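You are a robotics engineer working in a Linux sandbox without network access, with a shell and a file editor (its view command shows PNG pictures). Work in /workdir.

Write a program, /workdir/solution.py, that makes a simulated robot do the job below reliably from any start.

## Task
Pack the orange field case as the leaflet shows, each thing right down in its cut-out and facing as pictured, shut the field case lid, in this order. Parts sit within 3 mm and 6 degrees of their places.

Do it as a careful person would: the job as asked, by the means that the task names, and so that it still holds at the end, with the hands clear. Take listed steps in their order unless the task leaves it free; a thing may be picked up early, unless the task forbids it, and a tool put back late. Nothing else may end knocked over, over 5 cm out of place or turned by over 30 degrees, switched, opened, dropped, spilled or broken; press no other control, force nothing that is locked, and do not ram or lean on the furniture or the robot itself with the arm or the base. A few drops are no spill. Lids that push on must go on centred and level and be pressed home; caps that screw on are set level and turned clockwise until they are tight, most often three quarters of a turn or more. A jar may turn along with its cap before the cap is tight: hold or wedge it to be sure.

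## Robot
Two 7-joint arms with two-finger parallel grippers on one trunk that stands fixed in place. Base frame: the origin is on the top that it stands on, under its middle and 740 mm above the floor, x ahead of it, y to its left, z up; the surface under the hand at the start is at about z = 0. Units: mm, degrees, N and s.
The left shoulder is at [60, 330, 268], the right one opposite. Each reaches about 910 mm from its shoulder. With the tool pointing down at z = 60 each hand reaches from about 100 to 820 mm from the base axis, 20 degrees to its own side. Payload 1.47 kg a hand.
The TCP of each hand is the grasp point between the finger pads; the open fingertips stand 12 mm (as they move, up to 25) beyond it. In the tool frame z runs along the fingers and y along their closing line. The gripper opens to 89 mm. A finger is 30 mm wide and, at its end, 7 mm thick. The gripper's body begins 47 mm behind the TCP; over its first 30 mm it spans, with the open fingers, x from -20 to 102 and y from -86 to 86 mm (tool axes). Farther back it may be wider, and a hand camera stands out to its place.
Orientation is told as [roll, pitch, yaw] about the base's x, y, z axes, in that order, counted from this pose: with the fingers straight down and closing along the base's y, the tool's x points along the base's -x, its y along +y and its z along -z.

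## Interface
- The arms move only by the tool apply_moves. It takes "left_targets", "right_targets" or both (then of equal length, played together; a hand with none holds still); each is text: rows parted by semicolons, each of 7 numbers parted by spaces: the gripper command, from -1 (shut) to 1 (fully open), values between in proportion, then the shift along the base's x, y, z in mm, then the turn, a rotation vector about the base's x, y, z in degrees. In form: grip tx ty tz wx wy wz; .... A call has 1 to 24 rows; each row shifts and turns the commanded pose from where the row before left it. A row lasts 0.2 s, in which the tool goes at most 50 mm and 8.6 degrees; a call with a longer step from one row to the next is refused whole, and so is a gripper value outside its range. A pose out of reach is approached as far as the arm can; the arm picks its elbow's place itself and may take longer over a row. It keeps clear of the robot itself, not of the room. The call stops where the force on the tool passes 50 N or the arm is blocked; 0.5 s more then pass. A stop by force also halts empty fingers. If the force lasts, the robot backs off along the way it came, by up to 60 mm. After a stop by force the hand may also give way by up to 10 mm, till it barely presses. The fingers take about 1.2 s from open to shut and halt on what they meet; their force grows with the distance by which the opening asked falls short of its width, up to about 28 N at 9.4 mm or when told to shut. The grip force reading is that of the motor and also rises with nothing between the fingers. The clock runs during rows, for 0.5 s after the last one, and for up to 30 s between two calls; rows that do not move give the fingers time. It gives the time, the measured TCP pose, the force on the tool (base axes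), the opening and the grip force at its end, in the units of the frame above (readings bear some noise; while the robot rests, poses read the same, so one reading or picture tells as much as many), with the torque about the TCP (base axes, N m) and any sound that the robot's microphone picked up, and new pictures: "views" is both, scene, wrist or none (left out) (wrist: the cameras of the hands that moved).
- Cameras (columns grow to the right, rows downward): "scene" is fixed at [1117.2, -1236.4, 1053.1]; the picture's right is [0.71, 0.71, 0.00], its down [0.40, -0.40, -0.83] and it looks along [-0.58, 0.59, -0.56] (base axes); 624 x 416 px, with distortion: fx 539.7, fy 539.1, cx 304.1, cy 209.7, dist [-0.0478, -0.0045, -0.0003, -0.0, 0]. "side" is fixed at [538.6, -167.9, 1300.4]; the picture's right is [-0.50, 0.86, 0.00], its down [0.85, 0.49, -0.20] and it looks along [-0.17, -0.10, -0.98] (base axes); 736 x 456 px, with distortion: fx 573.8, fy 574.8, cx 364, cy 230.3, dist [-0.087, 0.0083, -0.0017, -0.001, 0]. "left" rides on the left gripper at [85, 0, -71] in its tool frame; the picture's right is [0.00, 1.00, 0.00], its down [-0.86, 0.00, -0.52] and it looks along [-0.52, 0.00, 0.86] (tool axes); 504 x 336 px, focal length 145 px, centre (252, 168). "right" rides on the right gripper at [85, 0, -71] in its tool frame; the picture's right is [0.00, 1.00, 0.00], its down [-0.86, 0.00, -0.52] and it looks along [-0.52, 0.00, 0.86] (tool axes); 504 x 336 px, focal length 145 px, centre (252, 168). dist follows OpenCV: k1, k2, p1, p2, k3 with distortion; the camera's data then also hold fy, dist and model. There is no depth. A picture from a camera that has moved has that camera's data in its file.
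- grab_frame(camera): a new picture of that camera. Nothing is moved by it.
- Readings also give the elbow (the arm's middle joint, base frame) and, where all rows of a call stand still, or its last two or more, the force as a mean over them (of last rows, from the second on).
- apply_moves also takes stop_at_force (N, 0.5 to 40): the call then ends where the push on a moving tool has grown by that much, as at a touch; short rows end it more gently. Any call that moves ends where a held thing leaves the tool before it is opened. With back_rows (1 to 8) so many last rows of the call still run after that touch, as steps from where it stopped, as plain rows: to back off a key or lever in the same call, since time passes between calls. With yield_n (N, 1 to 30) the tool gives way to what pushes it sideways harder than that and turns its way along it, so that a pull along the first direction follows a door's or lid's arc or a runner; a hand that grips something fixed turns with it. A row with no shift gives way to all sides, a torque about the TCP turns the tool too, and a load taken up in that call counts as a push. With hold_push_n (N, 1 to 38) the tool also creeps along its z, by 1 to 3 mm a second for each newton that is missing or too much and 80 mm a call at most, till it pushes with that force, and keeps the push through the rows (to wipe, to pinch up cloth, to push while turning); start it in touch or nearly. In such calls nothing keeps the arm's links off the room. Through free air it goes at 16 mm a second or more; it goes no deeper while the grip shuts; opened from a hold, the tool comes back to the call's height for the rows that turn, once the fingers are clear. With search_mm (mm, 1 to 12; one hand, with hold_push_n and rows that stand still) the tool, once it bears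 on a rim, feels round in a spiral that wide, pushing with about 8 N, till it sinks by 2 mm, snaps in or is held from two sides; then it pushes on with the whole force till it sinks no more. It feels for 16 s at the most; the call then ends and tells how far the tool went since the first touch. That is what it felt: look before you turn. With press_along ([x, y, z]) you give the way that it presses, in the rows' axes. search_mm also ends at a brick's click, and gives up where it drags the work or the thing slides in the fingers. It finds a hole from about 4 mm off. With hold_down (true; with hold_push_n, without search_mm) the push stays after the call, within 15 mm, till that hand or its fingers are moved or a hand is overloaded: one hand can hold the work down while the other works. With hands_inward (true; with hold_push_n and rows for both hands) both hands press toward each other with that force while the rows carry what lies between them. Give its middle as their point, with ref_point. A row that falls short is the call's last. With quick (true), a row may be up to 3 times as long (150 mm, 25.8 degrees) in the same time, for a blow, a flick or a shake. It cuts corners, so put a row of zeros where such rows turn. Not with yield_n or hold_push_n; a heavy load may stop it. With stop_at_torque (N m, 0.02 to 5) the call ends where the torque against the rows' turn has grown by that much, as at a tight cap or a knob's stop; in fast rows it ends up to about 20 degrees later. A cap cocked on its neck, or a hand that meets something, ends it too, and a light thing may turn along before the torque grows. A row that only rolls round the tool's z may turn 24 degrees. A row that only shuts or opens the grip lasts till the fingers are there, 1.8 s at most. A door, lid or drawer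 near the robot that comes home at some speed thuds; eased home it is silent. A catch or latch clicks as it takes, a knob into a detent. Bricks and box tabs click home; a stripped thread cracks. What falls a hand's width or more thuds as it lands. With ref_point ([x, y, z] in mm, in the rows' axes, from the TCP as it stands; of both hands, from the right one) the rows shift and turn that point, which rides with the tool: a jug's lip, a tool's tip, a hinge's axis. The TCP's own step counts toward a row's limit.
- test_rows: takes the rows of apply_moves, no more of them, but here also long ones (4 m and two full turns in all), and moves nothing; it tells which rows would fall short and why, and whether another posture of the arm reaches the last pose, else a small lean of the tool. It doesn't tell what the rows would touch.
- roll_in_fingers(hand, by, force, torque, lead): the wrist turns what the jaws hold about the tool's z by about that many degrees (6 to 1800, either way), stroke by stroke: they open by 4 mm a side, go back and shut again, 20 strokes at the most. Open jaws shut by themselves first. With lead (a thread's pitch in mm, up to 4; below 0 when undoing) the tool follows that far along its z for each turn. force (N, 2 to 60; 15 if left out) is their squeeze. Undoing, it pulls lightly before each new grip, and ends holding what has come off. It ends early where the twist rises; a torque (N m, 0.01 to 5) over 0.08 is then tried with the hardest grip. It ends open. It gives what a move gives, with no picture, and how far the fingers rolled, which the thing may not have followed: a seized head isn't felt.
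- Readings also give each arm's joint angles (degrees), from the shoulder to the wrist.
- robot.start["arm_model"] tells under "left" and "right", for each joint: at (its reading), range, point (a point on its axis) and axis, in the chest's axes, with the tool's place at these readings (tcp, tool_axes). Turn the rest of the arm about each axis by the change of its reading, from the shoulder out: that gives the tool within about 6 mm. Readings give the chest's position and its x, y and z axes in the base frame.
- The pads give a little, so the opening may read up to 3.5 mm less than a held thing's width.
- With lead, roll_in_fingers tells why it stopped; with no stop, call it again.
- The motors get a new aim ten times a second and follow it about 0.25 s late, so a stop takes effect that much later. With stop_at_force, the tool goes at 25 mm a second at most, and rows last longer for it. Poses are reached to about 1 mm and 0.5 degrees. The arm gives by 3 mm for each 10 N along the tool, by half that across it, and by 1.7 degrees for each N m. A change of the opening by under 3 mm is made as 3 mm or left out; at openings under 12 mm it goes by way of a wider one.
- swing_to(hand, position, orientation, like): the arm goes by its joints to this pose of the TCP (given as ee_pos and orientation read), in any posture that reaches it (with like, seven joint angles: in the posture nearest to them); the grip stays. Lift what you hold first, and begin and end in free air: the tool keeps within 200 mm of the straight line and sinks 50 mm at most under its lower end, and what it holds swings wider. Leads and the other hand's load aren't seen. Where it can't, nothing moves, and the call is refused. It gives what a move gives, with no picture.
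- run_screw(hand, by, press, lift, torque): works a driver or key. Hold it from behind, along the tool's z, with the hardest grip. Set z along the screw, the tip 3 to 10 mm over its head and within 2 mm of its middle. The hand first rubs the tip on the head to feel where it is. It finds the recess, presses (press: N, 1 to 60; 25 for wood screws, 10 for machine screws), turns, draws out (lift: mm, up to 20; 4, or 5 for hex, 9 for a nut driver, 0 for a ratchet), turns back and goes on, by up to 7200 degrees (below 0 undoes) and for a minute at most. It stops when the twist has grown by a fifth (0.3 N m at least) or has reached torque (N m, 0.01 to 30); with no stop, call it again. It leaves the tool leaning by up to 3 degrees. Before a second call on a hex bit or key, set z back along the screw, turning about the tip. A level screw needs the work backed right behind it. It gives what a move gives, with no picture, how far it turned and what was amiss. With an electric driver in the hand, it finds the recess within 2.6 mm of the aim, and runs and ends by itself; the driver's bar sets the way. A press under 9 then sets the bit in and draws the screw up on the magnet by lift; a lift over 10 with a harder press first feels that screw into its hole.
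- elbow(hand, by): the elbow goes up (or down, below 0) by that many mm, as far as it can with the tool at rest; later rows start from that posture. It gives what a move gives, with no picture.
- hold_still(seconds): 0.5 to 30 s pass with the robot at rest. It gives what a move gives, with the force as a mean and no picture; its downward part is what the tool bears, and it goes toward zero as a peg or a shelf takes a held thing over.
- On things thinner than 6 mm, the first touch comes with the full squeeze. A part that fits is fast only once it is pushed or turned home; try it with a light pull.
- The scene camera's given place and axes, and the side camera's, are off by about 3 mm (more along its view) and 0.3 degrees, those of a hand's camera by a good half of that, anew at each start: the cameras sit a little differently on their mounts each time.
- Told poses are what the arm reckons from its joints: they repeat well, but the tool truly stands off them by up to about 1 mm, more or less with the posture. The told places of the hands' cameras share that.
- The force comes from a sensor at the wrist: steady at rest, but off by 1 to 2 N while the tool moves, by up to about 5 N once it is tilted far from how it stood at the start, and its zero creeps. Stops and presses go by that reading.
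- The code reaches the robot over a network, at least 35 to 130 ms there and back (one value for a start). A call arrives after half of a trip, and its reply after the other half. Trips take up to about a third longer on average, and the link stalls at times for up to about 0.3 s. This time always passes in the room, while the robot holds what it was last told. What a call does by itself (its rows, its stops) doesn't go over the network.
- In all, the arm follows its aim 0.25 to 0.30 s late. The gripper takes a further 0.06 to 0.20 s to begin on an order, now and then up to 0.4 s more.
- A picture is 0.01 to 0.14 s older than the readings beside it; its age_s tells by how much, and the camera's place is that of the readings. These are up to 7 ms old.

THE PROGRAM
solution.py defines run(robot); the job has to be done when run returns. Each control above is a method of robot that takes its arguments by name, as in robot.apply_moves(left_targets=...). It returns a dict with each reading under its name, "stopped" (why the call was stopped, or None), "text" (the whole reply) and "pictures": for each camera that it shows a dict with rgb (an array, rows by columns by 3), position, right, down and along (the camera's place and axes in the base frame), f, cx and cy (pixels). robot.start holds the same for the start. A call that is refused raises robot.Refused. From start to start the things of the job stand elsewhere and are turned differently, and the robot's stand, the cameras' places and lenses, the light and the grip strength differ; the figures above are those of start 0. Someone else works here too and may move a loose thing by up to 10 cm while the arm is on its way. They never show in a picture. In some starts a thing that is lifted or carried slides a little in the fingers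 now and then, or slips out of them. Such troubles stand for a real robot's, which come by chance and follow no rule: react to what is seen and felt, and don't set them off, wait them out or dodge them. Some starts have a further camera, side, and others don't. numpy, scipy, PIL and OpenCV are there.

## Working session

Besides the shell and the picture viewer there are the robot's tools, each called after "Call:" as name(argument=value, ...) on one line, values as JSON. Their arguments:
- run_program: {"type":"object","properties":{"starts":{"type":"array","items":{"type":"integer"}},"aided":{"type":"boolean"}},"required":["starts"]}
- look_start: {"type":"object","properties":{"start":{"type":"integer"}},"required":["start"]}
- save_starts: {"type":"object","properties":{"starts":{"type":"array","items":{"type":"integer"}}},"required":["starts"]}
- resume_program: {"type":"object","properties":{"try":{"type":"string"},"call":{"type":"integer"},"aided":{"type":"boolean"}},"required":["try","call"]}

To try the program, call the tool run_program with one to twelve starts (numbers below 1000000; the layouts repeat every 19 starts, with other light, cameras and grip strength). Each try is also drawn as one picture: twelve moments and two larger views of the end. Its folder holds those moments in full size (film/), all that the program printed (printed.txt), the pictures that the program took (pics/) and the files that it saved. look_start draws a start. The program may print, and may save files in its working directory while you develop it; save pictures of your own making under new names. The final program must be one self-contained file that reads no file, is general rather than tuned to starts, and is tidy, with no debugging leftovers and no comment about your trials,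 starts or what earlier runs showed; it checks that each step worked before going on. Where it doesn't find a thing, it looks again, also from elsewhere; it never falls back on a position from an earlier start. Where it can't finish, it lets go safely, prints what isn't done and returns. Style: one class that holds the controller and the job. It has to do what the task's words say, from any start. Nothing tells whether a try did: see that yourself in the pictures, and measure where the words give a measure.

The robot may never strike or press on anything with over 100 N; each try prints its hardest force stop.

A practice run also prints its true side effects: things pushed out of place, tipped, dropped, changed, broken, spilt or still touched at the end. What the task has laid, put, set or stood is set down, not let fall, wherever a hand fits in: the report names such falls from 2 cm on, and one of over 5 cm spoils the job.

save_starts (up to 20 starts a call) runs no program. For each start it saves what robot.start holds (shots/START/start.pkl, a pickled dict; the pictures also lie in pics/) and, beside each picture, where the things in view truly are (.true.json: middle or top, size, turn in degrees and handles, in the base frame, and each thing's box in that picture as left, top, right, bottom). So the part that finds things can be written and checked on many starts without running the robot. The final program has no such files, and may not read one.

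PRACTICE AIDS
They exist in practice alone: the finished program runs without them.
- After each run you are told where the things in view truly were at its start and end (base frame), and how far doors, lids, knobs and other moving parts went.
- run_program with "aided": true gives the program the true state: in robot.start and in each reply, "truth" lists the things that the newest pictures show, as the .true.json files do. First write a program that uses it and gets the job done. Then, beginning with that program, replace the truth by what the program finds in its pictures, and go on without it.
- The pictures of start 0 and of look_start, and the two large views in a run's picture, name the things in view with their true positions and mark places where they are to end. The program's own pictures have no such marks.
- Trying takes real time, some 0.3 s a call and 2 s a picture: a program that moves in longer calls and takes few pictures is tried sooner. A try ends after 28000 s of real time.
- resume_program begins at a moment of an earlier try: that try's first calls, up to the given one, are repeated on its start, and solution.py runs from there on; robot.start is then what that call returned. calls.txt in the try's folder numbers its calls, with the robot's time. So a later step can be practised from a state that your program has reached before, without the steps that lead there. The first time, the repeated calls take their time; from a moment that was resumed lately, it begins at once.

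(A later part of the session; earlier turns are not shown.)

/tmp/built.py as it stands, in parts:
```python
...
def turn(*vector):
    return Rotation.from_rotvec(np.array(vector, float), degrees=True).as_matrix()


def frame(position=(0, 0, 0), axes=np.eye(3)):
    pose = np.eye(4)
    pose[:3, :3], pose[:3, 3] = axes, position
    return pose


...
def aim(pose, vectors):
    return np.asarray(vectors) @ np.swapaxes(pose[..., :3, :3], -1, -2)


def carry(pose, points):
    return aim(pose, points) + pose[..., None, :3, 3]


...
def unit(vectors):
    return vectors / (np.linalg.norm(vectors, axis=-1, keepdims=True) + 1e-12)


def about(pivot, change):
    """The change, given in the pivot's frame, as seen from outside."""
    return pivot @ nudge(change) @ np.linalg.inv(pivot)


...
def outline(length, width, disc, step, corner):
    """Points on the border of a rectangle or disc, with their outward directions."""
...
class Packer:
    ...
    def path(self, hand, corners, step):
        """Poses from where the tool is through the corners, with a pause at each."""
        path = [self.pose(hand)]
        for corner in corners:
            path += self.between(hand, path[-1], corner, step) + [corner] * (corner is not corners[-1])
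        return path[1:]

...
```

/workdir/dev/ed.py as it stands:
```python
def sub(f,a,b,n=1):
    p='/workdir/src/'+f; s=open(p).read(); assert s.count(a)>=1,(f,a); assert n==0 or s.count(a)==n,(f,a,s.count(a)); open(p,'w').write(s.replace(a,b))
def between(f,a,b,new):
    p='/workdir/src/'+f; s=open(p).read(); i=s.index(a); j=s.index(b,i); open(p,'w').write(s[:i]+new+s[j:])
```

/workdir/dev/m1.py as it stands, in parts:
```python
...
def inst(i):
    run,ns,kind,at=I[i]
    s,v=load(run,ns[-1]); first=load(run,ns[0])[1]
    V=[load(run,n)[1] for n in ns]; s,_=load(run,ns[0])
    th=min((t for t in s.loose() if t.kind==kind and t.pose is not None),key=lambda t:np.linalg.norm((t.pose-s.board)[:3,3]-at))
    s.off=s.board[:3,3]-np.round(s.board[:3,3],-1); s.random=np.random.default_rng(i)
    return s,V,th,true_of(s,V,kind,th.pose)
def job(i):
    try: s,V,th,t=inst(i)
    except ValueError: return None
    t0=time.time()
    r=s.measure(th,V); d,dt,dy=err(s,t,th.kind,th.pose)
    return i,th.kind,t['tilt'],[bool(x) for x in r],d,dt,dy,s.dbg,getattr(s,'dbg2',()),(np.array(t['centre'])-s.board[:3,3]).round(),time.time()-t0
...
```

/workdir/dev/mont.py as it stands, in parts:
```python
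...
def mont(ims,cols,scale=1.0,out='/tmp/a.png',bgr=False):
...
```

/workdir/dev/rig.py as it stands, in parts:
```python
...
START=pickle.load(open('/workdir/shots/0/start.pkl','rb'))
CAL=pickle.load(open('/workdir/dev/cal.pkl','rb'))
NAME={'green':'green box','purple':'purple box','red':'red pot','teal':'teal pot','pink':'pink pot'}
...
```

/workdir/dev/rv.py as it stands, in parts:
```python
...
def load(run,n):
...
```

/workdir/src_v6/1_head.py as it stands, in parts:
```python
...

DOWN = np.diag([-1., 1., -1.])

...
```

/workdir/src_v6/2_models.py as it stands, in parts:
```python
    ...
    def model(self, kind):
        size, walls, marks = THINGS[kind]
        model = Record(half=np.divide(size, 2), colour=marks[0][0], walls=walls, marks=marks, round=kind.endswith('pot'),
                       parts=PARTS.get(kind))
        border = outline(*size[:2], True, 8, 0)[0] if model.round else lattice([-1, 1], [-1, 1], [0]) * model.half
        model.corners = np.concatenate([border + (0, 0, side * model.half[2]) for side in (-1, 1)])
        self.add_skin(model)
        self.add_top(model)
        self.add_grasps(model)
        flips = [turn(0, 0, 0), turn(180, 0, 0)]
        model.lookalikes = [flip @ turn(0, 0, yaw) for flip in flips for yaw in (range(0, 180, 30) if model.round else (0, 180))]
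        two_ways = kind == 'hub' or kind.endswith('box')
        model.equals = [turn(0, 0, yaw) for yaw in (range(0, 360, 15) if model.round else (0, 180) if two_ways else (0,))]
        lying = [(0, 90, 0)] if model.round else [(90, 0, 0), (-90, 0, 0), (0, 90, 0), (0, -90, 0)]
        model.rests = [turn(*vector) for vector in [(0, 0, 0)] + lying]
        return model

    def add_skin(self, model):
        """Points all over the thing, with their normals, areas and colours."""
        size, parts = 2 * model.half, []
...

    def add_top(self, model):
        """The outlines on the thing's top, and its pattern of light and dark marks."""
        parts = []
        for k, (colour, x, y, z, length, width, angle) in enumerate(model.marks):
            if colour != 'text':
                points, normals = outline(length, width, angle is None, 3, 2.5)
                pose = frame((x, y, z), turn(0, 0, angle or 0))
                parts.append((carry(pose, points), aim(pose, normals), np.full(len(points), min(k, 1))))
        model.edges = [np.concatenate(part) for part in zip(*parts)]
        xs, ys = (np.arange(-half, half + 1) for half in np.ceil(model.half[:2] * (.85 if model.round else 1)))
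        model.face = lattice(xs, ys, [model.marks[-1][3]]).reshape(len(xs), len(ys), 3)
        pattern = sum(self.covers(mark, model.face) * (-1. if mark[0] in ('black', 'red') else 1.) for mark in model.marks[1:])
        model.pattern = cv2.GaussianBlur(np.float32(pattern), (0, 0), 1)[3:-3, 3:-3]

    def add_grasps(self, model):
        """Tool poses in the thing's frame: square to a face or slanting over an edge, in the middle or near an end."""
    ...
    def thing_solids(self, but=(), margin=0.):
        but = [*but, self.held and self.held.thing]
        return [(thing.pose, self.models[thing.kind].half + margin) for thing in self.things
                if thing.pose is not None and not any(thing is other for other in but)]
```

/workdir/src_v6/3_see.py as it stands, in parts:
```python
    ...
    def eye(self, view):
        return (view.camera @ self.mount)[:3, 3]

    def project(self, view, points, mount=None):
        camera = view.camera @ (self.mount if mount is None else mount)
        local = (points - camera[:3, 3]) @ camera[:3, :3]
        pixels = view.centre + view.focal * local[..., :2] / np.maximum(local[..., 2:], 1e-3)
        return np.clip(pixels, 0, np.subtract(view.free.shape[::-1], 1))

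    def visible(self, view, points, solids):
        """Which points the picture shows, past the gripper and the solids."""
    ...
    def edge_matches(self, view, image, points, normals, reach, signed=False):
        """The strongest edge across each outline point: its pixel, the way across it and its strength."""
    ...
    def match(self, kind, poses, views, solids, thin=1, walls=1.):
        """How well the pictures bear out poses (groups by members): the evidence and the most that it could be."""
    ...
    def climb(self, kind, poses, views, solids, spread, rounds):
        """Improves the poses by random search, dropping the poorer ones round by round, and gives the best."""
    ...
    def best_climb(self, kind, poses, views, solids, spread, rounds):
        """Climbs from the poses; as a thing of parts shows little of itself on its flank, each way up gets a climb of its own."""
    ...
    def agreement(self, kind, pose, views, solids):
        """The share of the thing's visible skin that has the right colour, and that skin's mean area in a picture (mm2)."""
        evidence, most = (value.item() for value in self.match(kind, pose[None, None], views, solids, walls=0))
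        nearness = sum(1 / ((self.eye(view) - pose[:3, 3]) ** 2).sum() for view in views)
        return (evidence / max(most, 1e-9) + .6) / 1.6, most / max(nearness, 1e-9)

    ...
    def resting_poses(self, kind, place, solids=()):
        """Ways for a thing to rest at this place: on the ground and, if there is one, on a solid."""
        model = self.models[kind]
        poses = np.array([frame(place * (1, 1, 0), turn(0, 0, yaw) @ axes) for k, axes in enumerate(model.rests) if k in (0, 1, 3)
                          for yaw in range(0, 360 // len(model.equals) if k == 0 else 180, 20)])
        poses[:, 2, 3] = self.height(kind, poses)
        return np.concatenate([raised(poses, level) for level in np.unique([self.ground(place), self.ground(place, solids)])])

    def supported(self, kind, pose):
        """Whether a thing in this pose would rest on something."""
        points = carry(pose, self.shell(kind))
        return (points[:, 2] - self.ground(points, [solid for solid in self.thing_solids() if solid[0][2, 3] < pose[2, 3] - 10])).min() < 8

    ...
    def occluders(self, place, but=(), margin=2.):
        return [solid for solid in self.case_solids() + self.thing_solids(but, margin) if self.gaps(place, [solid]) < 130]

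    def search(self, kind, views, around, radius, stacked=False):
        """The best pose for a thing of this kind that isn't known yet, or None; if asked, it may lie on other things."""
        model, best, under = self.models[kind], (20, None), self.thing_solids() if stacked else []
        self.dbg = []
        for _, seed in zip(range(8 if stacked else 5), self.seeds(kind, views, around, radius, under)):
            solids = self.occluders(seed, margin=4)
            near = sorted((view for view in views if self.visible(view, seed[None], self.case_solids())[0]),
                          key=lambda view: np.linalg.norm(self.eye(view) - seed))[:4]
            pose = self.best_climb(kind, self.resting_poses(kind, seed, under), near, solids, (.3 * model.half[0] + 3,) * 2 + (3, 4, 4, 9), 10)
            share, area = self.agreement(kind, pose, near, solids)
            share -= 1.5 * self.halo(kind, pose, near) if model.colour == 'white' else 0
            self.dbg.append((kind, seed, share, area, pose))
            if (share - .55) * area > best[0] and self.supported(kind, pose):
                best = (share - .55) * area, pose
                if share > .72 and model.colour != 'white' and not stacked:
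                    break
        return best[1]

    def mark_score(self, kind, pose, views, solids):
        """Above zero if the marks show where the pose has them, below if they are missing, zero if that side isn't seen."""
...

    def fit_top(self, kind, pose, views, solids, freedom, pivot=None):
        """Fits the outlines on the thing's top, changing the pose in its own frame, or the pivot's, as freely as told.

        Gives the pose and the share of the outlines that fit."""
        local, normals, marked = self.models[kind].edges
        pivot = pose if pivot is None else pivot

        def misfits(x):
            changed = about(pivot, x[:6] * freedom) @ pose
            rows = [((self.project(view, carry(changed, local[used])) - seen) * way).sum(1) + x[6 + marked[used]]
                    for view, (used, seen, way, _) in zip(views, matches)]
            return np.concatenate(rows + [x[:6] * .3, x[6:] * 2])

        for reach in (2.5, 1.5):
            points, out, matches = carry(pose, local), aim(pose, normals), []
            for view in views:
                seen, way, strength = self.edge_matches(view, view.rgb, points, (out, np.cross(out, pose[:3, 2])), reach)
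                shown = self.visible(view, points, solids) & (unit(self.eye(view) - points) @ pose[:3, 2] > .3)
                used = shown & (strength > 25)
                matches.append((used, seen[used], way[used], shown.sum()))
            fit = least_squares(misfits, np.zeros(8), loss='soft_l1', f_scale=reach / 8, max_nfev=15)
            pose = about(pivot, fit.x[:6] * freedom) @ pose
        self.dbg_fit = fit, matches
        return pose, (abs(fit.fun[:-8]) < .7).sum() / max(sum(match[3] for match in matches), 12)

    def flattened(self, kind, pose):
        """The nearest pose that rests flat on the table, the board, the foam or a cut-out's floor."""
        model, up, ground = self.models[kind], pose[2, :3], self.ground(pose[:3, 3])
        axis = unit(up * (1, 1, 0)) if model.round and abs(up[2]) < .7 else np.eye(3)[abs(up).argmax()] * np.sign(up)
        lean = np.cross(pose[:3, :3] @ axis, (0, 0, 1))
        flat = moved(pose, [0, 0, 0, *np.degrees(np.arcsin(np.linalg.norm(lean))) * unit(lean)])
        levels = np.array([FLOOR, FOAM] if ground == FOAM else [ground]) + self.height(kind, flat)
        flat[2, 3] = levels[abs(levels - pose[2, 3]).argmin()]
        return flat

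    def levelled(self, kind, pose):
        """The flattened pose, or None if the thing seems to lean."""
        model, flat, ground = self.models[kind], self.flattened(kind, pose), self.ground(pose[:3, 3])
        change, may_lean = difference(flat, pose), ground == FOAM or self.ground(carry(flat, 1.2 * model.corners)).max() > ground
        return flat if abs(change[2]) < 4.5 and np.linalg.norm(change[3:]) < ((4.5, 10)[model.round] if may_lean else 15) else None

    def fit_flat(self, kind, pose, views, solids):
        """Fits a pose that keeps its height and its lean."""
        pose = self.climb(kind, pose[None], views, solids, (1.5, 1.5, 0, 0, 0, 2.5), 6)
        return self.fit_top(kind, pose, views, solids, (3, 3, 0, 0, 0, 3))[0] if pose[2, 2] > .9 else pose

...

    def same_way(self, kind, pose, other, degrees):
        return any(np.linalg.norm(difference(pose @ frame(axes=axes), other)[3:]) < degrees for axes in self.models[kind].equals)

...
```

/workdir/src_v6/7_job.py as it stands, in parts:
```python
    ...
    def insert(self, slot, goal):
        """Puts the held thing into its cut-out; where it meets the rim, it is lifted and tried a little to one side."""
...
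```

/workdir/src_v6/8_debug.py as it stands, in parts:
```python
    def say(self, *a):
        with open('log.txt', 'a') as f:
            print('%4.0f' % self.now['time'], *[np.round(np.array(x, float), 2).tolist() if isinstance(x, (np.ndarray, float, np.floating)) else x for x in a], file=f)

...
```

```bash
cd /workdir/dev; export OMP_NUM_THREADS=1 OPENBLAS_NUM_THREADS=1; cat > /tmp/edit.py <<'E'
import sys; sys.path.insert(0,'/workdir/dev')
from ed import *
between('2_models.py',"    def add_top(self, model):","        xs, ys = (np.arange(-half",'''    def add_top(self, model):
        """The outlines on the thing's top and around its plain faces, and the top's pattern of light and dark marks."""
        patches = [(frame((x, y, z), turn(0, 0, angle or 0)), length, width, angle is None, min(k, 1))
                   for k, (colour, x, y, z, length, width, angle) in enumerate(model.marks) if colour != 'text']
        body = frame((0, 0, (model.marks[0][3] - model.half[2]) / 2))
        for axes in [] if model.round or model.parts else model.rests[1:] + [turn(180, 0, 0)]:
            length, width, depth = abs(2 * (model.half + body[:3, 3]) @ axes)
            patches.append((body @ frame(axes=axes) @ frame((0, 0, depth / 2)), length - .5, width - .5, False, 0))
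        parts = []
        for pose, length, width, disc, marked in patches:
            points, normals = outline(length, width, disc, 3, 2.5)
            parts.append((carry(pose, points), aim(pose, normals), np.tile(pose[:3, 2], (len(points), 1)), np.full(len(points), marked)))
        model.edges = [np.concatenate(part) for part in zip(*parts)]
''')
sub('2_models.py',"""        self.add_skin(model)
        self.add_top(model)
        self.add_grasps(model)
        flips""","""        flips""")
sub('2_models.py',"""+ lying]
        return model""","""+ lying]
        self.add_skin(model)
        self.add_top(model)
        self.add_grasps(model)
        return model""")
between('3_see.py',"    def fit_top(","    def flattened(",'''    def fit_edges(self, kind, pose, views, solids, freedom, pivot=None, reaches=(2.5, 1.5)):
        """Fits the outlines on the thing's upper faces, changing the pose about its middle, or the pivot, as freely as told.

        Gives the pose and the share of the outlines that fit."""
        edges = self.models[kind].edges
        local, normals, faces, marked = (part[edges[2] @ pose[2, :3] > .45] for part in edges)
        pivot = frame(pose[:3, 3]) if pivot is None else pivot
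        if not len(local):
            return pose, 0.

        def misfits(x):
            changed = about(pivot, x[:6] * freedom) @ pose
            rows = [((self.project(view, carry(changed, local[used])) - seen) * way).sum(1) + x[6 + marked[used]]
                    for view, (used, seen, way, _) in zip(views, matches)]
            return np.concatenate(rows + [x[:6] * .3, x[6:] * 2])

        for reach in reaches:
            points, out, up, matches = carry(pose, local), aim(pose, normals), aim(pose, faces), []
            for view in views:
                seen, way, strength = self.edge_matches(view, view.rgb, points, (out, np.cross(out, up)), reach)
                shown = self.visible(view, points, solids) & ((unit(self.eye(view) - points) * up).sum(1) > .3)
                used = shown & (strength > 25)
                matches.append((used, seen[used], way[used], shown.sum()))
            fit = least_squares(misfits, np.zeros(8), loss='soft_l1', f_scale=reach / 8, max_nfev=15)
            pose = about(pivot, fit.x[:6] * freedom) @ pose
        return pose, (abs(fit.fun[:-8]) < .7).sum() / max(sum(match[3] for match in matches), 12)

''')
sub('7_job.py','fit_top','fit_edges',0)
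sub('3_see.py','self.fit_top','self.fit_edges',0)
E
python /tmp/edit.py; cat > m3.py <<'E'
from m1 import *
def orient(s,kind,pose,views,solids):
    model=s.models[kind]
    poses = [pose @ frame((0, 0, (model.marks[-1][3] - model.half[2]) * (axes[2, 2] < 0)), axes) for axes in model.lookalikes]
    scores = [s.mark_score(kind, pose, views, solids) for pose in poses]
    return poses[np.argmax(scores)],max(scores)
def job(i):
    try: s,views,th,t=inst(i)
    except ValueError: return None
    kind=th.kind; model=s.models[kind]; solids=s.occluders(th.pose[:3,3],[th]); pose=th.pose; out=[]
    for _ in range(3):
        guesses = np.r_[[pose] * 4, s.resting_poses(kind, pose[:3, 3], s.thing_solids([th]))]
        pose = s.best_climb(kind, guesses, views, solids, (4, 4, 3, 5, 5, 7), 12)
        if np.linalg.norm((pose - guesses[0])[:3, 3]) < 5: break
    def rec(tag,p,fit,mk):
        d,dt,dy=err(s,t,kind,p); sh,ar=s.agreement(kind,p,views,solids); ev=s.match(kind,p[None,None],views,solids)[0].item()
        out.append((tag,np.linalg.norm(d),dt,fit,sh,ev,mk))
    A,mk=orient(s,kind,pose,views,solids)
    A=s.climb(kind, A[None], views, solids, (1.5, 1.5, 1.5, 2.5, 2.5, 2.5), 6)
    rec('A0',A,0,mk)
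    p,fit=s.fit_edges(kind,A,views,solids,3); rec('A1',p,fit,mk)
    p,fit=s.fit_edges(kind,A,views,solids,3,None,(7,5,3.5,2.5,1.5)); rec('A2',p,fit,mk)
    G=np.r_[[s.flattened(kind,A)]*4,s.resting_poses(kind,A[:3,3])]
    B=s.best_climb(kind,G,views,solids,(6,6,0,0,0,7),10)
    B,mk=orient(s,kind,B,views,solids); B=s.flattened(kind,B)
    B=s.climb(kind, B[None], views, solids, (1.5, 1.5, 0, 0, 0, 2.5), 6)
    p,fit=s.fit_edges(kind,B,views,solids,(3,3,0,0,0,3),None,(4,2.5,1.5)); rec('B',p,fit,mk)
    p,fit=s.fit_edges(kind,p,views,solids,3); rec('Bf',p,fit,mk)
    return i,kind,t['tilt'],out
if __name__=='__main__':
    sel=eval(sys.argv[1])
    with Pool(2) as p:
        for r in p.imap(job,sel):
            if r: print(r[0],r[1],'T',r[2],' | '.join('%s %.1f %d° f%.2f s%.2f e%.2f'%(o[0],o[1],o[2],o[3],o[4],o[5]/r[3][0][5]) for o in r[3][1:]))
E
time SET=2 python m3.py "[3,12,13,16,18,19,22,24,28,29,32,33,44,45,46,47,49,56,57,60,66,67,69,74,75,77,82,83,84,87,88,89,90,91,92,93,94,96,100,107,108,112,113,114,116,118,121]"
```

```text
3 green box T 0 A1 2.2 5° f0.96 s0.81 e0.97 | A2 2.3 5° f0.96 s0.81 e0.97 | B 0.8 0° f0.93 s0.81 e0.99 | Bf 2.2 5° f0.96 s0.81 e0.97
12 pack T 93 A1 8.4 27° f0.25 s0.90 e1.00 | A2 0.9 -4° f0.90 s0.99 e1.00 | B 7.6 -3° f0.64 s0.99 e0.86 | Bf 1.6 -1° f0.80 s0.99 e0.99
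13 pack T 92 A1 1.8 0° f0.75 s0.99 e0.98 | A2 1.9 0° f0.86 s0.99 e0.98 | B 3.7 87° f0.38 s0.92 e0.91 | Bf 3.4 76° f0.42 s0.91 e0.93
16 green box T 90 A1 0.6 0° f0.81 s0.98 e1.00 | A2 0.7 0° f0.83 s0.98 e1.00 | B 25.2 0° f0.32 s0.92 e0.55 | Bf 22.7 0° f0.46 s0.94 e0.57
18 camera T 13 A1 0.8 1° f0.92 s0.79 e0.95 | A2 0.8 1° f0.92 s0.79 e0.95 | B 5.4 -12° f0.38 s0.70 e0.72 | Bf 0.7 0° f0.71 s0.78 e0.93
19 checker T 4 A1 0.4 0° f0.99 s0.80 e0.96 | A2 0.4 0° f0.99 s0.80 e0.96 | B 2.5 -3° f0.64 s0.80 e0.88 | Bf 0.4 0° f0.99 s0.80 e0.96
22 drone T 7 A1 0.8 0° f0.70 s0.74 e0.98 | A2 0.8 0° f0.68 s0.74 e0.98 | B 8.2 -6° f0.42 s0.70 e0.79 | Bf 5.9 -2° f0.47 s0.71 e0.85
24 pack T 90 A1 2.2 0° f0.93 s0.98 e1.00 | A2 2.2 0° f0.93 s0.98 e1.00 | B 1.1 0° f0.66 s0.96 e0.99 | Bf 2.2 0° f0.93 s0.99 e1.00
28 pack T 90 A1 3.7 -12° f0.61 s0.96 e0.97 | A2 3.1 -10° f0.62 s0.96 e0.98 | B 0.7 0° f0.76 s0.98 e0.97 | Bf 1.1 0° f0.86 s0.98 e0.97
29 pack T 90 A1 0.5 -3° f0.71 s0.98 e0.98 | A2 1.1 0° f0.88 s0.98 e0.97 | B 0.6 0° f0.79 s0.98 e0.98 | Bf 1.1 0° f0.88 s0.98 e0.97
32 green box T 105 A1 2.2 0° f0.62 s0.87 e0.99 | A2 0.6 0° f0.90 s0.85 e1.01 | B 17.7 74° f0.24 s0.88 e0.64 | Bf 18.8 67° f0.31 s0.89 e0.58
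33 green box T 104 A1 0.7 -1° f0.95 s0.88 e1.00 | A2 1.2 -1° f0.87 s0.87 e0.99 | B 12.8 75° f0.19 s0.85 e0.74 | Bf 12.6 71° f0.34 s0.84 e0.78
44 pack T 67 A1 1.2 13° f0.56 s0.97 e0.98 | A2 5.3 18° f0.46 s0.93 e0.98 | B 14.3 22° f0.24 s0.94 e0.82 | Bf 10.9 21° f0.31 s0.95 e0.87
45 pack T 67 A1 8.5 23° f0.19 s0.91 e0.99 | A2 1.2 37° f0.60 s0.99 e0.92 | B 9.8 112° f0.12 s0.94 e0.74 | Bf 9.0 111° f0.14 s0.94 e0.74
46 pack T 67 A1 3.6 6° f0.29 s0.93 e0.99 | A2 0.8 7° f0.51 s0.97 e0.99 | B 14.5 22° f0.19 s0.92 e0.79 | Bf 15.3 19° f0.21 s0.92 e0.77
47 green box T 1 A1 1.9 4° f0.93 s0.86 e0.95 | A2 1.9 4° f0.92 s0.86 e0.95 | B 1.7 0° f0.82 s0.86 e0.95 | Bf 1.8 4° f0.93 s0.86 e0.95
49 camera T 14 A1 1.1 1° f0.94 s0.83 e0.97 | A2 1.1 1° f0.94 s0.83 e0.97 | B 6.8 -13° f0.40 s0.75 e0.72 | Bf 1.1 1° f0.94 s0.83 e0.97
56 pack T 0 A1 47.5 91° f0.92 s1.00 e0.98 | A2 47.5 91° f0.90 s1.00 e0.98 | B 48.2 89° f0.80 s1.00 e0.99 | Bf 48.3 88° f0.91 s1.00 e0.98
57 pack T 90 A1 1.1 1° f0.56 s0.98 e0.98 | A2 0.9 0° f0.95 s1.00 e0.99 | B 1.0 0° f0.88 s1.00 e0.99 | Bf 1.3 0° f0.94 s1.00 e0.99
60 camera T 18 A1 0.7 1° f0.93 s0.84 e0.98 | A2 0.7 1° f0.93 s0.84 e0.98 | B 5.8 71° f0.38 s0.74 e0.73 | Bf 8.7 56° f0.69 s0.75 e0.74
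66 drone T 1 A1 3.1 5° f0.67 s0.80 e0.92 | A2 0.5 1° f0.73 s0.80 e0.92 | B 1.2 0° f0.66 s0.80 e0.91 | Bf 0.3 1° f0.69 s0.80 e0.92
67 drone T 1 A1 6.2 5° f0.51 s0.80 e0.94 | A2 1.0 0° f0.77 s0.81 e0.93 | B 1.1 0° f0.74 s0.80 e0.91 | Bf 0.9 0° f0.76 s0.81 e0.93
69 drone T 1 A1 8.2 7° f0.55 s0.78 e0.93 | A2 6.9 7° f0.56 s0.78 e0.91 | B 1.0 0° f0.74 s0.81 e0.92 | Bf 0.7 1° f0.79 s0.81 e0.93
74 green box T 96 A1 16.7 73° f0.25 s0.82 e0.89 | A2 27.8 47° f0.42 s0.62 e0.74 | B 5.8 -6° f0.40 s0.95 e1.28 | Bf 2.1 1° f0.79 s0.97 e1.33
75 green box T 96 A1 1.5 -1° f0.92 s0.94 e1.00 | A2 5.9 -22° f0.36 s0.85 e0.88 | B 5.0 -6° f0.53 s0.94 e0.95 | Bf 5.3 1° f0.70 s0.95 e0.96
77 purple box T 6 A1 1.6 0° f0.72 s0.93 e0.98 | A2 1.6 0° f0.72 s0.93 e0.98 | B 21.3 83° f0.21 s0.67 e0.32 | Bf 23.7 81° f0.43 s0.66 e0.30
82 drone T 31 A1 4.2 -11° f0.46 s0.77 e0.96 | A2 0.2 -1° f0.71 s0.80 e0.91 | B 30.3 -30° f0.24 s0.72 e0.53 | Bf 33.4 -23° f0.27 s0.70 e0.49
83 drone T 31 A1 4.7 -13° f0.42 s0.77 e0.96 | A2 1.1 -1° f0.62 s0.80 e0.92 | B 30.5 -30° f0.28 s0.72 e0.55 | Bf 33.8 -24° f0.30 s0.72 e0.51
84 drone T 31 A1 4.7 -13° f0.44 s0.77 e0.96 | A2 0.3 -1° f0.68 s0.81 e0.91 | B 30.5 -30° f0.25 s0.73 e0.55 | Bf 29.9 -17° f0.29 s0.72 e0.55
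87 pack T 90 A1 43.0 -55° f0.12 s0.78 e1.00 | A2 44.9 -56° f0.16 s0.68 e0.98 | B 0.9 0° f0.89 s0.99 e0.60 | Bf 1.3 -3° f0.89 s0.99 e0.62
88 pack T 90 A1 53.3 6° f0.19 s0.68 e0.97 | A2 51.8 18° f0.22 s0.72 e0.98 | B 37.2 0° f0.25 s0.82 e0.59 | Bf 33.5 -3° f0.36 s0.82 e0.56
89 pack T 90 A1 42.4 -9° f0.19 s0.67 e0.63 | A2 50.5 0° f0.42 s0.66 e0.74 | B 28.1 0° f0.16 s0.67 e0.58 | Bf 26.2 -5° f0.26 s0.67 e0.54
90 pack T 90 A1 30.1 0° f0.10 s0.76 e1.02 | A2 29.0 13° f0.13 s0.70 e0.82 | B 1.0 0° f0.96 s0.99 e0.94 | Bf 0.9 0° f0.96 s0.99 e0.93
91 pack T 0 A1 24.8 100° f0.15 s0.76 e0.97 | A2 23.9 104° f0.13 s0.76 e0.94 | B 30.5 89° f0.90 s0.99 e0.88 | Bf 30.8 90° f0.99 s0.99 e0.88
92 pack T 0 A1 23.9 98° f0.14 s0.77 e0.98 | A2 37.0 115° f0.17 s0.74 e0.80 | B 23.7 89° f0.14 s0.96 e0.81 | Bf 29.9 87° f0.52 s0.98 e1.00
93 pack T 90 A1 25.5 5° f0.19 s0.79 e0.99 | A2 23.7 8° f0.20 s0.81 e0.96 | B 0.8 0° f0.93 s0.99 e0.94 | Bf 0.8 0° f1.00 s0.99 e0.95
94 pack T 0 A1 21.8 103° f0.14 s0.84 e0.98 | A2 18.1 110° f0.22 s0.82 e0.85 | B 24.5 90° f0.17 s0.47 e0.64 | Bf 24.4 87° f0.23 s0.44 e0.63
96 pack T 90 A1 40.5 -2° f0.13 s0.80 e0.98 | A2 37.5 4° f0.17 s0.80 e0.94 | B 0.7 0° f0.95 s0.97 e0.76 | Bf 0.6 -1° f1.00 s0.98 e0.76
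100 pack T 0 A1 74.4 100° f0.19 s0.62 e0.86 | A2 78.8 87° f0.17 s0.60 e0.78 | B 30.4 89° f0.22 s0.71 e0.55 | Bf 29.3 97° f0.26 s0.67 e0.60
107 pack T 0 A1 20.4 79° f0.31 s0.87 e1.01 | A2 5.6 18° f0.83 s0.90 e0.65 | B 18.5 179° f0.17 s0.83 e0.72 | Bf 17.3 175° f0.16 s0.82 e0.72
108 pack T 0 A1 25.6 82° f0.46 s0.96 e0.99 | A2 27.2 97° f0.39 s0.96 e0.98 | B 20.7 90° f0.24 s0.90 e0.93 | Bf 22.8 89° f0.26 s0.91 e0.93
112 hub T 9 A1 0.8 -1° f0.97 s0.95 e0.99 | A2 0.8 -1° f0.97 s0.95 e0.99 | B 6.2 -8° f0.52 s0.84 e0.76 | Bf 5.0 -1° f0.59 s0.88 e0.82
113 camera T 12 A1 0.9 1° f0.92 s0.83 e0.97 | A2 1.0 1° f0.90 s0.83 e0.97 | B 4.5 77° f0.36 s0.71 e0.72 | Bf 9.2 66° f0.70 s0.74 e0.72
114 red pot T 90 A1 4.7 1° f0.00 s0.97 e1.00 | A2 4.7 1° f0.00 s0.97 e1.00 | B 1.0 0° f0.00 s1.00 e0.98 | Bf 1.0 0° f0.00 s1.00 e0.98
116 drone T 1 A1 7.7 5° f0.62 s0.77 e0.92 | A2 1.5 2° f0.64 s0.79 e0.91 | B 1.0 -1° f0.65 s0.79 e0.90 | Bf 0.1 0° f0.70 s0.79 e0.91
118 drone T 1 A1 8.7 7° f0.62 s0.78 e0.92 | A2 3.3 2° f0.55 s0.80 e0.92 | B 1.1 0° f0.64 s0.80 e0.89 | Bf 0.3 0° f0.64 s0.80 e0.90
121 drone T 26 A1 1.5 -5° f0.60 s0.79 e0.99 | A2 1.8 2° f0.56 s0.78 e0.94 | B 6.4 -26° f0.35 s0.73 e0.88 | Bf 5.4 -21° f0.37 s0.75 e0.92
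real	1m18.650s
user	2m30.697s
sys	0m3.328s
```

```bash
cd /workdir/dev; export OMP_NUM_THREADS=1 OPENBLAS_NUM_THREADS=1; cat > /tmp/edit.py <<'E'
import sys; sys.path.insert(0,'/workdir/dev')
from ed import *
sub('3_see.py',"""        Gives the pose and the share of the outlines that fit.\"\"\"""","""        Gives the pose and the share of the outlines that fit, a middling one if there are none.\"\"\"""")
sub('3_see.py',"return pose, 0.\n","return pose, .6\n")
between('3_see.py',"    def fit_flat(","    def same_way(",'''    def fit_best(self, kind, pose, views, solids, freedom):
        """The best fit of the outlines from the pose and from where the colours draw it, from near by and from afar."""
        drawn = self.climb(kind, pose[None], views, solids, np.multiply(freedom, (.5, .5, .5, .8, .8, .8)), 6)
        if self.models[kind].round and freedom[2]:
            return drawn, .5
        fits = [self.fit_edges(kind, start, views, solids, freedom, reaches=reaches)
                for reaches in ((2.5, 1.5), (7, 5, 3.5, 2.5, 1.5)) for start in (drawn, pose)]
        return max(fits, key=lambda fit: fit[1])

    def fit_closely(self, kind, pose, views, solids):
        """Turns a rough pose the way that the marks show and fits it, flat if it is nearly so."""
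        model = self.models[kind]
        poses = [pose @ frame((0, 0, (model.marks[-1][3] - model.half[2]) * (axes[2, 2] < 0)), axes) for axes in model.lookalikes]
        if model.parts and pose[2, 2] < .7:
            poses = [self.climb(kind, self.flattened(kind, pose)[None], views, solids, (5, 5, 0, 0, 0, 4), 10) for pose in poses]
        scores = [self.mark_score(kind, pose, views, solids) for pose in poses]
        pose = poses[np.argmax(scores)]
        rivals = [score for other, score in zip(poses, scores)
                  if other[:3, 2] @ pose[:3, 2] < 0 or (pose[2, 2] > .7 and not self.same_way(kind, pose, other, 60))]
        pose, fit = self.fit_best(kind, pose, views, solids, ANY_WAY) if pose[2, 2] > .7 or not model.parts else (pose, 0)
        flat = self.levelled(kind, pose)
        if flat is not None:
            flat, flat_fit = self.fit_best(kind, flat, views, solids, FLAT)
            pose, fit = (flat, flat_fit) if flat_fit > .6 * fit else (pose, fit)
        share, area = self.agreement(kind, pose, views, solids)
        marked = max(scores) > .1
        there = share > (.55 if marked else .66) and area > 100 and fit > .3 and self.supported(kind, pose)
        return Record(pose=pose, flat=pose is flat, there=there, merit=there + fit + share + .1 * (pose is flat), sharp=fit > .55,
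                      certain=max(scores) - max(rivals) > .2 and (marked or model.colour != 'white'), dbg=(share, area, max(scores) - max(rivals), pose is flat, max(scores), fit))

    def measure(self, thing, views):
        """Settles the thing's pose from near pictures; tells whether it is there, lies flat, fits sharply and surely faces that way."""
        kind, pose, solids = thing.kind, thing.pose, self.occluders(thing.pose[:3, 3], [thing])
        for _ in range(3):
            guesses = np.r_[[pose] * 4, self.resting_poses(kind, pose[:3, 3], self.thing_solids([thing]))]
            pose = self.best_climb(kind, guesses, views, solids, (4, 4, 3, 5, 5, 7), 12)
            if np.linalg.norm((pose - guesses[0])[:3, 3]) < 5:
                break
        best = self.fit_closely(kind, pose, views, solids)
        if not (best.there and best.flat and best.sharp and best.certain):
            guesses = np.r_[[self.flattened(kind, pose)] * 4, self.resting_poses(kind, pose[:3, 3]), self.resting_poses(kind, thing.pose[:3, 3])]
            flat = self.fit_closely(kind, self.best_climb(kind, guesses, views, solids, (9, 9, 0, 0, 0, 7), 12), views, solids)
            best = max(best, flat, key=lambda found: found.merit)
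            again = self.fit_closely(kind, best.pose, views, solids)
            best = again if again.merit > best.merit - .05 else best
        if best.there:
            thing.pose = best.pose
        self.dbg = best.dbg
        return best

''')
sub('1_head.py',"DOWN = np.diag","""# How freely a fit may shift and turn a thing.
ANY_WAY, FLAT = (3, 3, 3, 3, 3, 3), (3, 3, 0, 0, 0, 3)

DOWN = np.diag""")
sub('3_see.py',"""            pose = self.best_climb(kind, self.resting_poses(kind, seed, under), near, solids, (.3 * model.half[0] + 3,) * 2 + (3, 4, 4, 9), 10)
""","""            guesses, spread = self.resting_poses(kind, seed, under), np.array((.3 * model.half[0] + 3,) * 2 + (3, 4, 4, 9))
            pose = self.best_climb(kind, guesses, near, solids, spread, 10)
            if model.walls and self.levelled(kind, pose) is None:
                flat = self.best_climb(kind, guesses, near, solids, spread * np.sign(FLAT), 10)
                pose = max(pose, flat, key=lambda pose: self.agreement(kind, pose, near, solids)[0])
""")
E
python /tmp/edit.py; sed -i 's/r=s.measure(th,V); d/r=s.measure(th,V); r=(r.there,r.certain,r.sharp); d/' m1.py;  time SET=2 python m1.py | cut -c1-170
```

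```text
multiprocessing.pool.RemoteTraceback: 
"""
Traceback (most recent call last):
  File "/workdir/dev/m1.py", line 17, in job
    r=s.measure(th,V); r=(r.there,r.certain,r.sharp); d,dt,dy=err(s,t,th.kind,th.pose)
  File "/tmp/built.py", line 1518, in measure
    if not all(r) and hasattr(self, 'n'): self.say('  measure', thing.kind, [bool(x) for x in r], np.array(self.dbg, float), 'v', self.n)
           ~~~^^^
TypeError: 'types.SimpleNamespace' object is not iterable
"""

The above exception was the direct cause of the following exception:

Traceback (most recent call last):
  File "/workdir/dev/m1.py", line 21, in <module>
    with Pool(2) as p: R=[r for r in p.imap(job,sel) if r]
                                     ~~~~~~^^^^^^^^^
TypeError: 'types.SimpleNamespace' object is not iterable

real	0m3.230s
user	0m5.511s
sys	0m0.242s
```

```bash
cd /workdir/dev; export OMP_NUM_THREADS=1 OPENBLAS_NUM_THREADS=1; cat > /tmp/edit.py <<'E'
import sys; sys.path.insert(0,'/workdir/dev')
from ed import *
sub('8_debug.py',"if not all(r) and hasattr(self, 'n'): self.say('  measure', thing.kind, [bool(x) for x in r],","if not (r.there and r.certain and r.sharp) and hasattr(self, 'n'): self.say('  measure', thing.kind, [bool(x) for x in (r.there, r.certain, r.sharp)],")
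E
python /tmp/edit.py; time SET=2 python m1.py | cut -c1-170
```

```text
3 0_start37 green box T 0 [27.0, 86.0, 70.0] yyy err [2.2, 0.1, -0.3] 5 0 [0.81, 2418.74, 1.06, 0.0, 1.06, 0.96] []
12 0_start38 pack T 93 [-3.0, -49.0, 68.0] yny err [0.3, -0.2, -0.7] -1  [0.99, 2510.35, 0.01, 0.0, 0.0, 0.9] []
18 0_start38 camera T 13 [164.0, 324.0, 25.0] yyy err [-0.8, -0.1, -0.0] 2 0 [0.79, 1272.91, 1.11, 0.0, 1.11, 0.92] []
19 0_start38 checker T 4 [97.0, 112.0, 71.0] yyy err [-1.5, 0.4, -2.0] -4 0 [0.8, 1442.63, 0.84, 1.0, 0.84, 0.64] []
22 0_start39 drone T 7 [-102.0, -404.0, 27.0] yyy err [0.4, -0.6, -0.5] -1 0 [0.74, 4668.5, 0.36, 0.0, 0.7, 0.7] []
24 0_start39 pack T 90 [33.0, -232.0, 19.0] yny err [-0.6, 0.6, -0.5] 0  [0.97, 2407.25, 0.03, 1.0, 0.0, 0.67] []
27 0_start39 pack T 90 [22.0, -89.0, 61.0] yny err [-0.3, 0.3, -0.5] 0  [0.99, 2460.31, 0.1, 1.0, 0.09, 0.8] []
32 0_start39 green box T 105 [42.0, 217.0, 44.0] yyy err [-0.2, 0.3, -0.5] -1  [0.85, 3086.63, 0.27, 0.0, 0.0, 0.9] []
33 0_start39 green box T 104 [19.0, 214.0, 40.0] yyy err [-0.1, 0.2, -0.7] -1  [0.88, 2577.03, 0.25, 0.0, 0.0, 0.94] []
44 0_start41 pack T 67 [5.0, -111.0, 74.0] yny err [0.0, -1.0, -0.3] 1  [0.99, 2336.65, 0.06, 0.0, 0.06, 0.74] []
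45 0_start41 pack T 67 [5.0, -111.0, 74.0] yyy err [-0.0, 1.1, 0.8] 7  [0.98, 2005.63, 0.23, 0.0, 0.23, 0.72] []
46 0_start41 pack T 67 [5.0, -111.0, 74.0] yyy err [0.4, 0.9, 0.6] 7  [0.97, 2130.21, 0.28, 0.0, 0.28, 0.69] []
47 0_start41 green box T 1 [31.0, 96.0, 71.0] yyy err [1.8, -0.5, -0.1] 4 0 [0.86, 2433.47, 1.01, 0.0, 1.01, 0.93] []
49 0_start41 camera T 14 [158.0, 288.0, 26.0] yyy err [0.6, -0.5, -0.8] 1 -1 [0.83, 1268.46, 1.11, 0.0, 1.11, 0.94] []
56 0_start42 pack T 0 [15.0, -127.0, 49.0] yyy err [-3.5, 46.7, 11.5] 90 23 [1.0, 2483.31, 0.24, 1.0, 0.0, 0.8] []
60 0_start42 camera T 18 [151.0, 231.0, 27.0] yyy err [-0.7, 0.1, -0.1] 1 0 [0.84, 1247.77, 1.08, 0.0, 1.08, 0.93] []
61 0_start42 camera T 90 [47.0, 105.0, 65.0] yyn err [-0.1, -0.7, 0.0] 0  [0.74, 1623.19, 0.33, 1.0, 0.3, 0.5] []
73 0_start43 green box T 90 [75.0, 330.0, 61.0] yyn err [0.8, -0.7, 0.0] 0  [0.95, 785.05, 0.77, 1.0, 0.45, 0.5] []
74 0_start43 green box T 96 [165.0, -322.0, 16.0] yyy err [0.2, 0.7, -2.1] 0  [0.96, 2312.56, 0.34, 0.0, 0.0, 0.9] []
75 0_start43 green box T 96 [165.0, -322.0, 16.0] yyy err [0.2, 0.6, -1.4] -1  [0.94, 3750.93, 0.22, 0.0, 0.0, 0.93] []
77 0_start43 purple box T 6 [-56.0, 157.0, 70.0] yyy err [0.7, -0.9, 1.1] 0 0 [0.93, 2016.37, 0.99, 0.0, 0.99, 0.72] []
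82 0_start45 drone T 31 [-21.0, -193.0, 58.0] yyy err [0.2, 0.0, -0.1] -1 0 [0.8, 4005.94, 0.36, 0.0, 0.6, 0.71] []
83 0_start45 drone T 31 [-21.0, -193.0, 58.0] yyy err [0.2, 0.1, -0.1] -1 0 [0.8, 3984.41, 0.37, 0.0, 0.65, 0.69] []
84 0_start45 drone T 31 [-21.0, -193.0, 58.0] yyy err [-0.1, -0.0, -0.3] -2 0 [0.81, 4023.18, 0.35, 0.0, 0.65, 0.7] []
85 0_start45 drone T 31 [-21.0, -193.0, 58.0] yyy err [0.0, 0.2, -0.3] -1 0 [0.8, 4003.53, 0.36, 0.0, 0.66, 0.71] []
87 0_start45 pack T 90 [5.0, -277.0, 18.0] yny err [-0.3, -0.5, 0.5] 0  [0.99, 931.93, 0.0, 1.0, 0.0, 0.91] []
88 0_start45 pack T 90 [5.0, -277.0, 18.0] yny err [9.5, -5.8, 45.8] 9  [0.72, 1889.07, 0.0, 0.0, 0.0, 0.68] []
89 0_start45 pack T 90 [5.0, -277.0, 18.0] nnn err [2.6, -8.6, 28.5] 16  [0.66, 1703.42, 0.0, 0.0, 0.0, 0.42] []
90 0_start45 pack T 90 [5.0, -277.0, 18.0] yny err [-0.8, -0.4, 0.5] 0  [0.99, 1911.66, 0.11, 1.0, 0.0, 0.96] []
91 0_start45 pack T 0 [5.0, -307.0, 26.0] yny err [-0.6, 29.6, -7.5] 90 -1 [0.99, 1939.5, 0.0, 1.0, 0.0, 0.91] []
92 0_start45 pack T 0 [5.0, -307.0, 26.0] yny err [-0.2, 30.2, -7.5] 90 179 [0.97, 2128.23, 0.0, 1.0, 0.0, 0.98] []
93 0_start45 pack T 90 [5.0, -277.0, 18.0] yny err [-0.3, -0.6, 0.5] 0  [0.99, 2127.42, 0.0, 1.0, 0.0, 0.93] []
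94 0_start45 pack T 0 [5.0, -307.0, 26.0] nyn err [19.1, 16.8, 20.6] 88 12 [0.8, 1715.1, 0.42, 0.0, 0.0, 0.22] []
95 0_start45 pack T 0 [5.0, -307.0, 26.0] yny err [-0.3, 30.4, -7.5] 90 179 [0.96, 2212.54, 0.0, 1.0, 0.0, 0.97] []
96 0_start45 pack T 90 [5.0, -277.0, 18.0] yny err [-0.5, 0.0, 0.5] 0  [0.97, 1837.75, 0.04, 1.0, 0.0, 0.95] []
97 0_start45 pack T 0 [5.0, -307.0, 26.0] yny err [-0.3, 29.4, -7.5] 90 -1 [0.98, 1855.93, 0.0, 1.0, 0.0, 0.9] []
98 0_start45 pack T 0 [5.0, -307.0, 26.0] yny err [-0.3, 29.8, -7.5] 90 -1 [0.98, 1909.97, 0.0, 1.0, 0.0, 0.95] []
99 0_start45 pack T 0 [5.0, -307.0, 26.0] nnn err [15.0, 18.7, 21.9] 82 80 [0.73, 490.86, 0.18, 0.0, 0.0, 0.28] []
100 0_start45 pack T 0 [5.0, -307.0, 26.0] nnn err [0.4, 3.7, 2.7] 1 -1 [0.71, 820.18, 0.0, 1.0, 0.0, 0.22] []
102 0_start45 pack T 0 [5.0, -307.0, 26.0] nyn err [0.4, 3.7, 2.7] 1 -1 [0.77, 1297.33, 0.53, 1.0, 0.0, 0.18] []
103 0_start45 pack T 0 [5.0, -307.0, 26.0] nyn err [0.4, 3.7, 2.7] 1 -1 [0.8, 1309.59, 0.48, 1.0, 0.0, 0.19] []
104 0_start45 pack T 0 [5.0, -307.0, 26.0] ynn err [-5.3, 20.5, 4.1] 148 21 [0.85, 1046.06, 0.07, 0.0, 0.0, 0.3] []
105 0_start45 pack T 0 [5.0, -307.0, 26.0] yny err [-0.5, 29.5, -7.5] 90 -1 [0.98, 1862.11, 0.0, 1.0, 0.0, 0.98] []
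106 0_start45 pack T 0 [5.0, -307.0, 26.0] yny err [-0.6, 29.6, -7.5] 90 -1 [0.99, 1947.03, 0.0, 1.0, 0.0, 1.0] []
108 0_start45 pack T 0 [5.0, -307.0, 26.0] yny err [-0.7, 29.5, -7.5] 90 0 [0.98, 2275.58, 0.14, 1.0, 0.04, 0.77] []
112 0_start45 hub T 9 [160.0, -234.0, 24.0] yyy err [0.3, 0.6, -0.4] -1 0 [0.95, 2058.67, 1.02, 0.0, 1.02, 0.97] []
113 0_start45 camera T 12 [162.0, 269.0, 25.0] yyy err [-0.8, -0.2, 0.4] 1 0 [0.83, 1279.53, 1.1, 0.0, 1.1, 0.91] []
114 0_start45 red pot T 90 [60.0, 145.0, 23.0] yny err [0.2, -0.9, 0.0] 0  [1.0, 948.67, 0.0, 1.0, 0.0, 0.6] []
121 0_start50 drone T 26 [-31.0, -98.0, 70.0] yyy err [0.3, 0.2, 0.1] -3 0 [0.79, 4199.86, 0.41, 0.0, 1.14, 0.66] []
127 [ 0.98 24.9  43.37] 2.8591740657025433
real	3m3.178s
user	5m56.452s
sys	0m6.153s
```

```bash
cd /workdir/runs/020_start45; ls | grep -v pkl; awk '$0 ~ /^[0-9]+/ ' calls.txt | head -3 | cut -c1-300; grep -nE " (30[89]|31[0-9]|32[0-6])\.[0-9]+ ?s" calls.txt | cut -c1-420 | head -20
```

```text
calls.txt
film
film.png
log.txt
pics
printed.txt
solution.py
1 4.1 s swing_to
2 7.8 s swing_to
3 7.9 s grab_frame
194:194 308.8 s apply_moves
195:195 309.7 s apply_moves
196:196 311.6 s apply_moves
197:197 313.1 s apply_moves
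198:198 314.2 s apply_moves
199:199 315.9 s apply_moves
200:200 317.2 s apply_moves
201:201 318.1 s apply_moves
202:202 320.4 s apply_moves
203:203 322.5 s apply_moves
204:204 323.8 s swing_to
205:205 325.1 s apply_moves
206:206 325.2 s grab_frame
```

```bash
cd /workdir/dev; export OMP_NUM_THREADS=1 OPENBLAS_NUM_THREADS=1; cat > e2.py <<'E'
from rv import *
run=sys.argv[1]; ims=[]
for n in eval(sys.argv[2]):
    s,v=load(run,n); ims.append((255*(v.rgb/255)**.8).astype(np.uint8))
    print(n,v.tag,round(v.time),[(t['name'][:12],(np.array(t['centre'])-s.board[:3,3]).round().tolist(),t['yaw'],t.get('tilt')) for t in v.truth if 'size' in t and ('case' in t['name'] or sys.argv[3] in t['name'])])
mont(ims,3)
E
python e2.py 020_start45 "[37,38,41,43,46,47]" drone; grep -E "SETBACK|case \[" ../runs/020_start50/log.txt | sed -n 1,45p | cut -c1-120
```

```text
37 pick 265 [('folded trave', [-20.0, -195.0, 58.0], 91.0, 30), ('orange field', [12.0, -0.0, 31.0], 90.0, 0)]
38 insert 274 [('folded trave', [-62.0, -80.0, 81.0], 90.0, 13), ('orange field', [12.0, -0.0, 31.0], 90.0, 0)]
41 insert 295 [('folded trave', [-62.0, -81.0, 82.0], 90.0, 14), ('orange field', [12.0, -0.0, 31.0], 90.0, 0)]
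43 insert 299 [('folded trave', [-62.0, -79.0, 81.0], 90.0, 13), ('orange field', [12.0, -0.0, 31.0], 90.0, 0)]
46 insert 306 [('folded trave', [-63.0, -81.0, 82.0], 91.0, 11), ('orange field', [12.0, -0.0, 31.0], 90.0, 0)]
47 look_from 325 [('folded trave', [-28.0, -134.0, 70.0], 97.0, 0), ('orange field', [21.0, -50.0, 31.0], 102.0, 0)]
 138 SETBACK the fingers lost their hold v 18 [30.63, -76.24, 145.2] 88.3 [0.5, -0.4, -1.1]
 144   case [0.01, 0.32, -0.01] 1.0
 180   case [-0.69, -0.06, -0.03] 1.0
 185   case [0.29, 0.1, 0.04] 1.0
 191   case [0.01, -0.16, -0.03] 1.0
 197   case [0.17, 0.05, 0.01] 1.0
 203   case [-0.03, 0.02, -0.0] 1.0
 209   case [0.13, 0.24, -0.0] 1.0
 215   case [-0.38, -0.25, 0.04] 1.0
 220   case [0.18, 0.03, -0.05] 1.0
 226   case [-0.18, -0.12, 0.05] 1.0
 230 SETBACK the drone does not go into its cut-out v 32 [-65.47, -76.94, 98.3] 56.0 [0.1, 0.0, -0.9]
 247   case [0.9, 0.0, 0.1] 1.0
 258 SETBACK the drone is no longer where it was v 36 [8.13, -113.54, 148.9] 66.9 [0.4, -0.5, -0.1]
 266   case [0.02, -0.05, -0.0] 1.0
 296 SETBACK the fingers did not close on the drone as they should v 40 [15.83, -109.54, 109.2] 67.5 [0.2, 0.0, 0.2]
 305   case [-0.04, -0.02, -0.0] 0.99
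 332 SETBACK the fingers did not close on the drone as they should v 44 [29.23, -106.84, 107.8] 66.9 [-0.1, -0.7, 0.3]
 340   case [-0.07, -0.15, -0.0] 0.99
 354 SETBACK the drone is no longer where it was v 48 [35.33, -109.24, 146.7] 66.6 [0.0, -0.3, -0.2]
 362   case [0.08, 0.24, -0.01] 1.0
 395   case [-0.15, 0.01, 0.01] 1.0
 400   case [-0.1, -0.06, -0.04] 1.0
 405   case [-0.08, 0.11, 0.02] 1.0
 409   case [0.04, -0.01, 0.03] 1.0
 414   case [0.03, -0.04, -0.02] 1.0
 418   case [0.11, 0.04, -0.01] 1.0
 423   case [0.23, 0.1, -0.01] 1.0
 428   case [-0.38, -0.17, 0.0] 1.0
 433   case [0.05, -0.16, 0.02] 1.0
 438 SETBACK the drone does not go into its cut-out v 62 [-60.77, -76.84, 95.1] 55.0 [0.5, -0.1, -1.6]
 448   case [-1.36, 0.93, 0.05] 0.12
 448   case [-1.36, -0.85, 1.68] 0.11
 542   case [-0.34, 0.37, -0.07] 1.0
 641 SETBACK the fingers lost their hold v 84 [46.83, -164.54, 133.9] 89.0 [0.3, -0.4, 0.0]
 644   case [0.33, -0.47, 0.04] 1.0
 812 SETBACK the pack is no longer where it was v 98 [44.03, -206.84, 76.0] 86.1 [-0.2, 0.6, 0.9]
 823   case [0.05, 0.13, 0.04] 1.0
 895   case [-0.54, 0.24, -0.03] 1.0
 950   case [0.27, -0.15, -0.02] 1.0
1006   case [0.01, 0.07, 0.01] 1.0
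1058   case [-0.12, -0.43, 0.04] 1.0
1107 SETBACK the fingers lost their hold v 130 [105.43, -66.64, 142.3] 89.0 [0.3, -0.1, 0.0]
1114   case [0.42, 0.14, 0.01] 1.0
1164   case [0.66, 0.02, 0.03] 1.0
```

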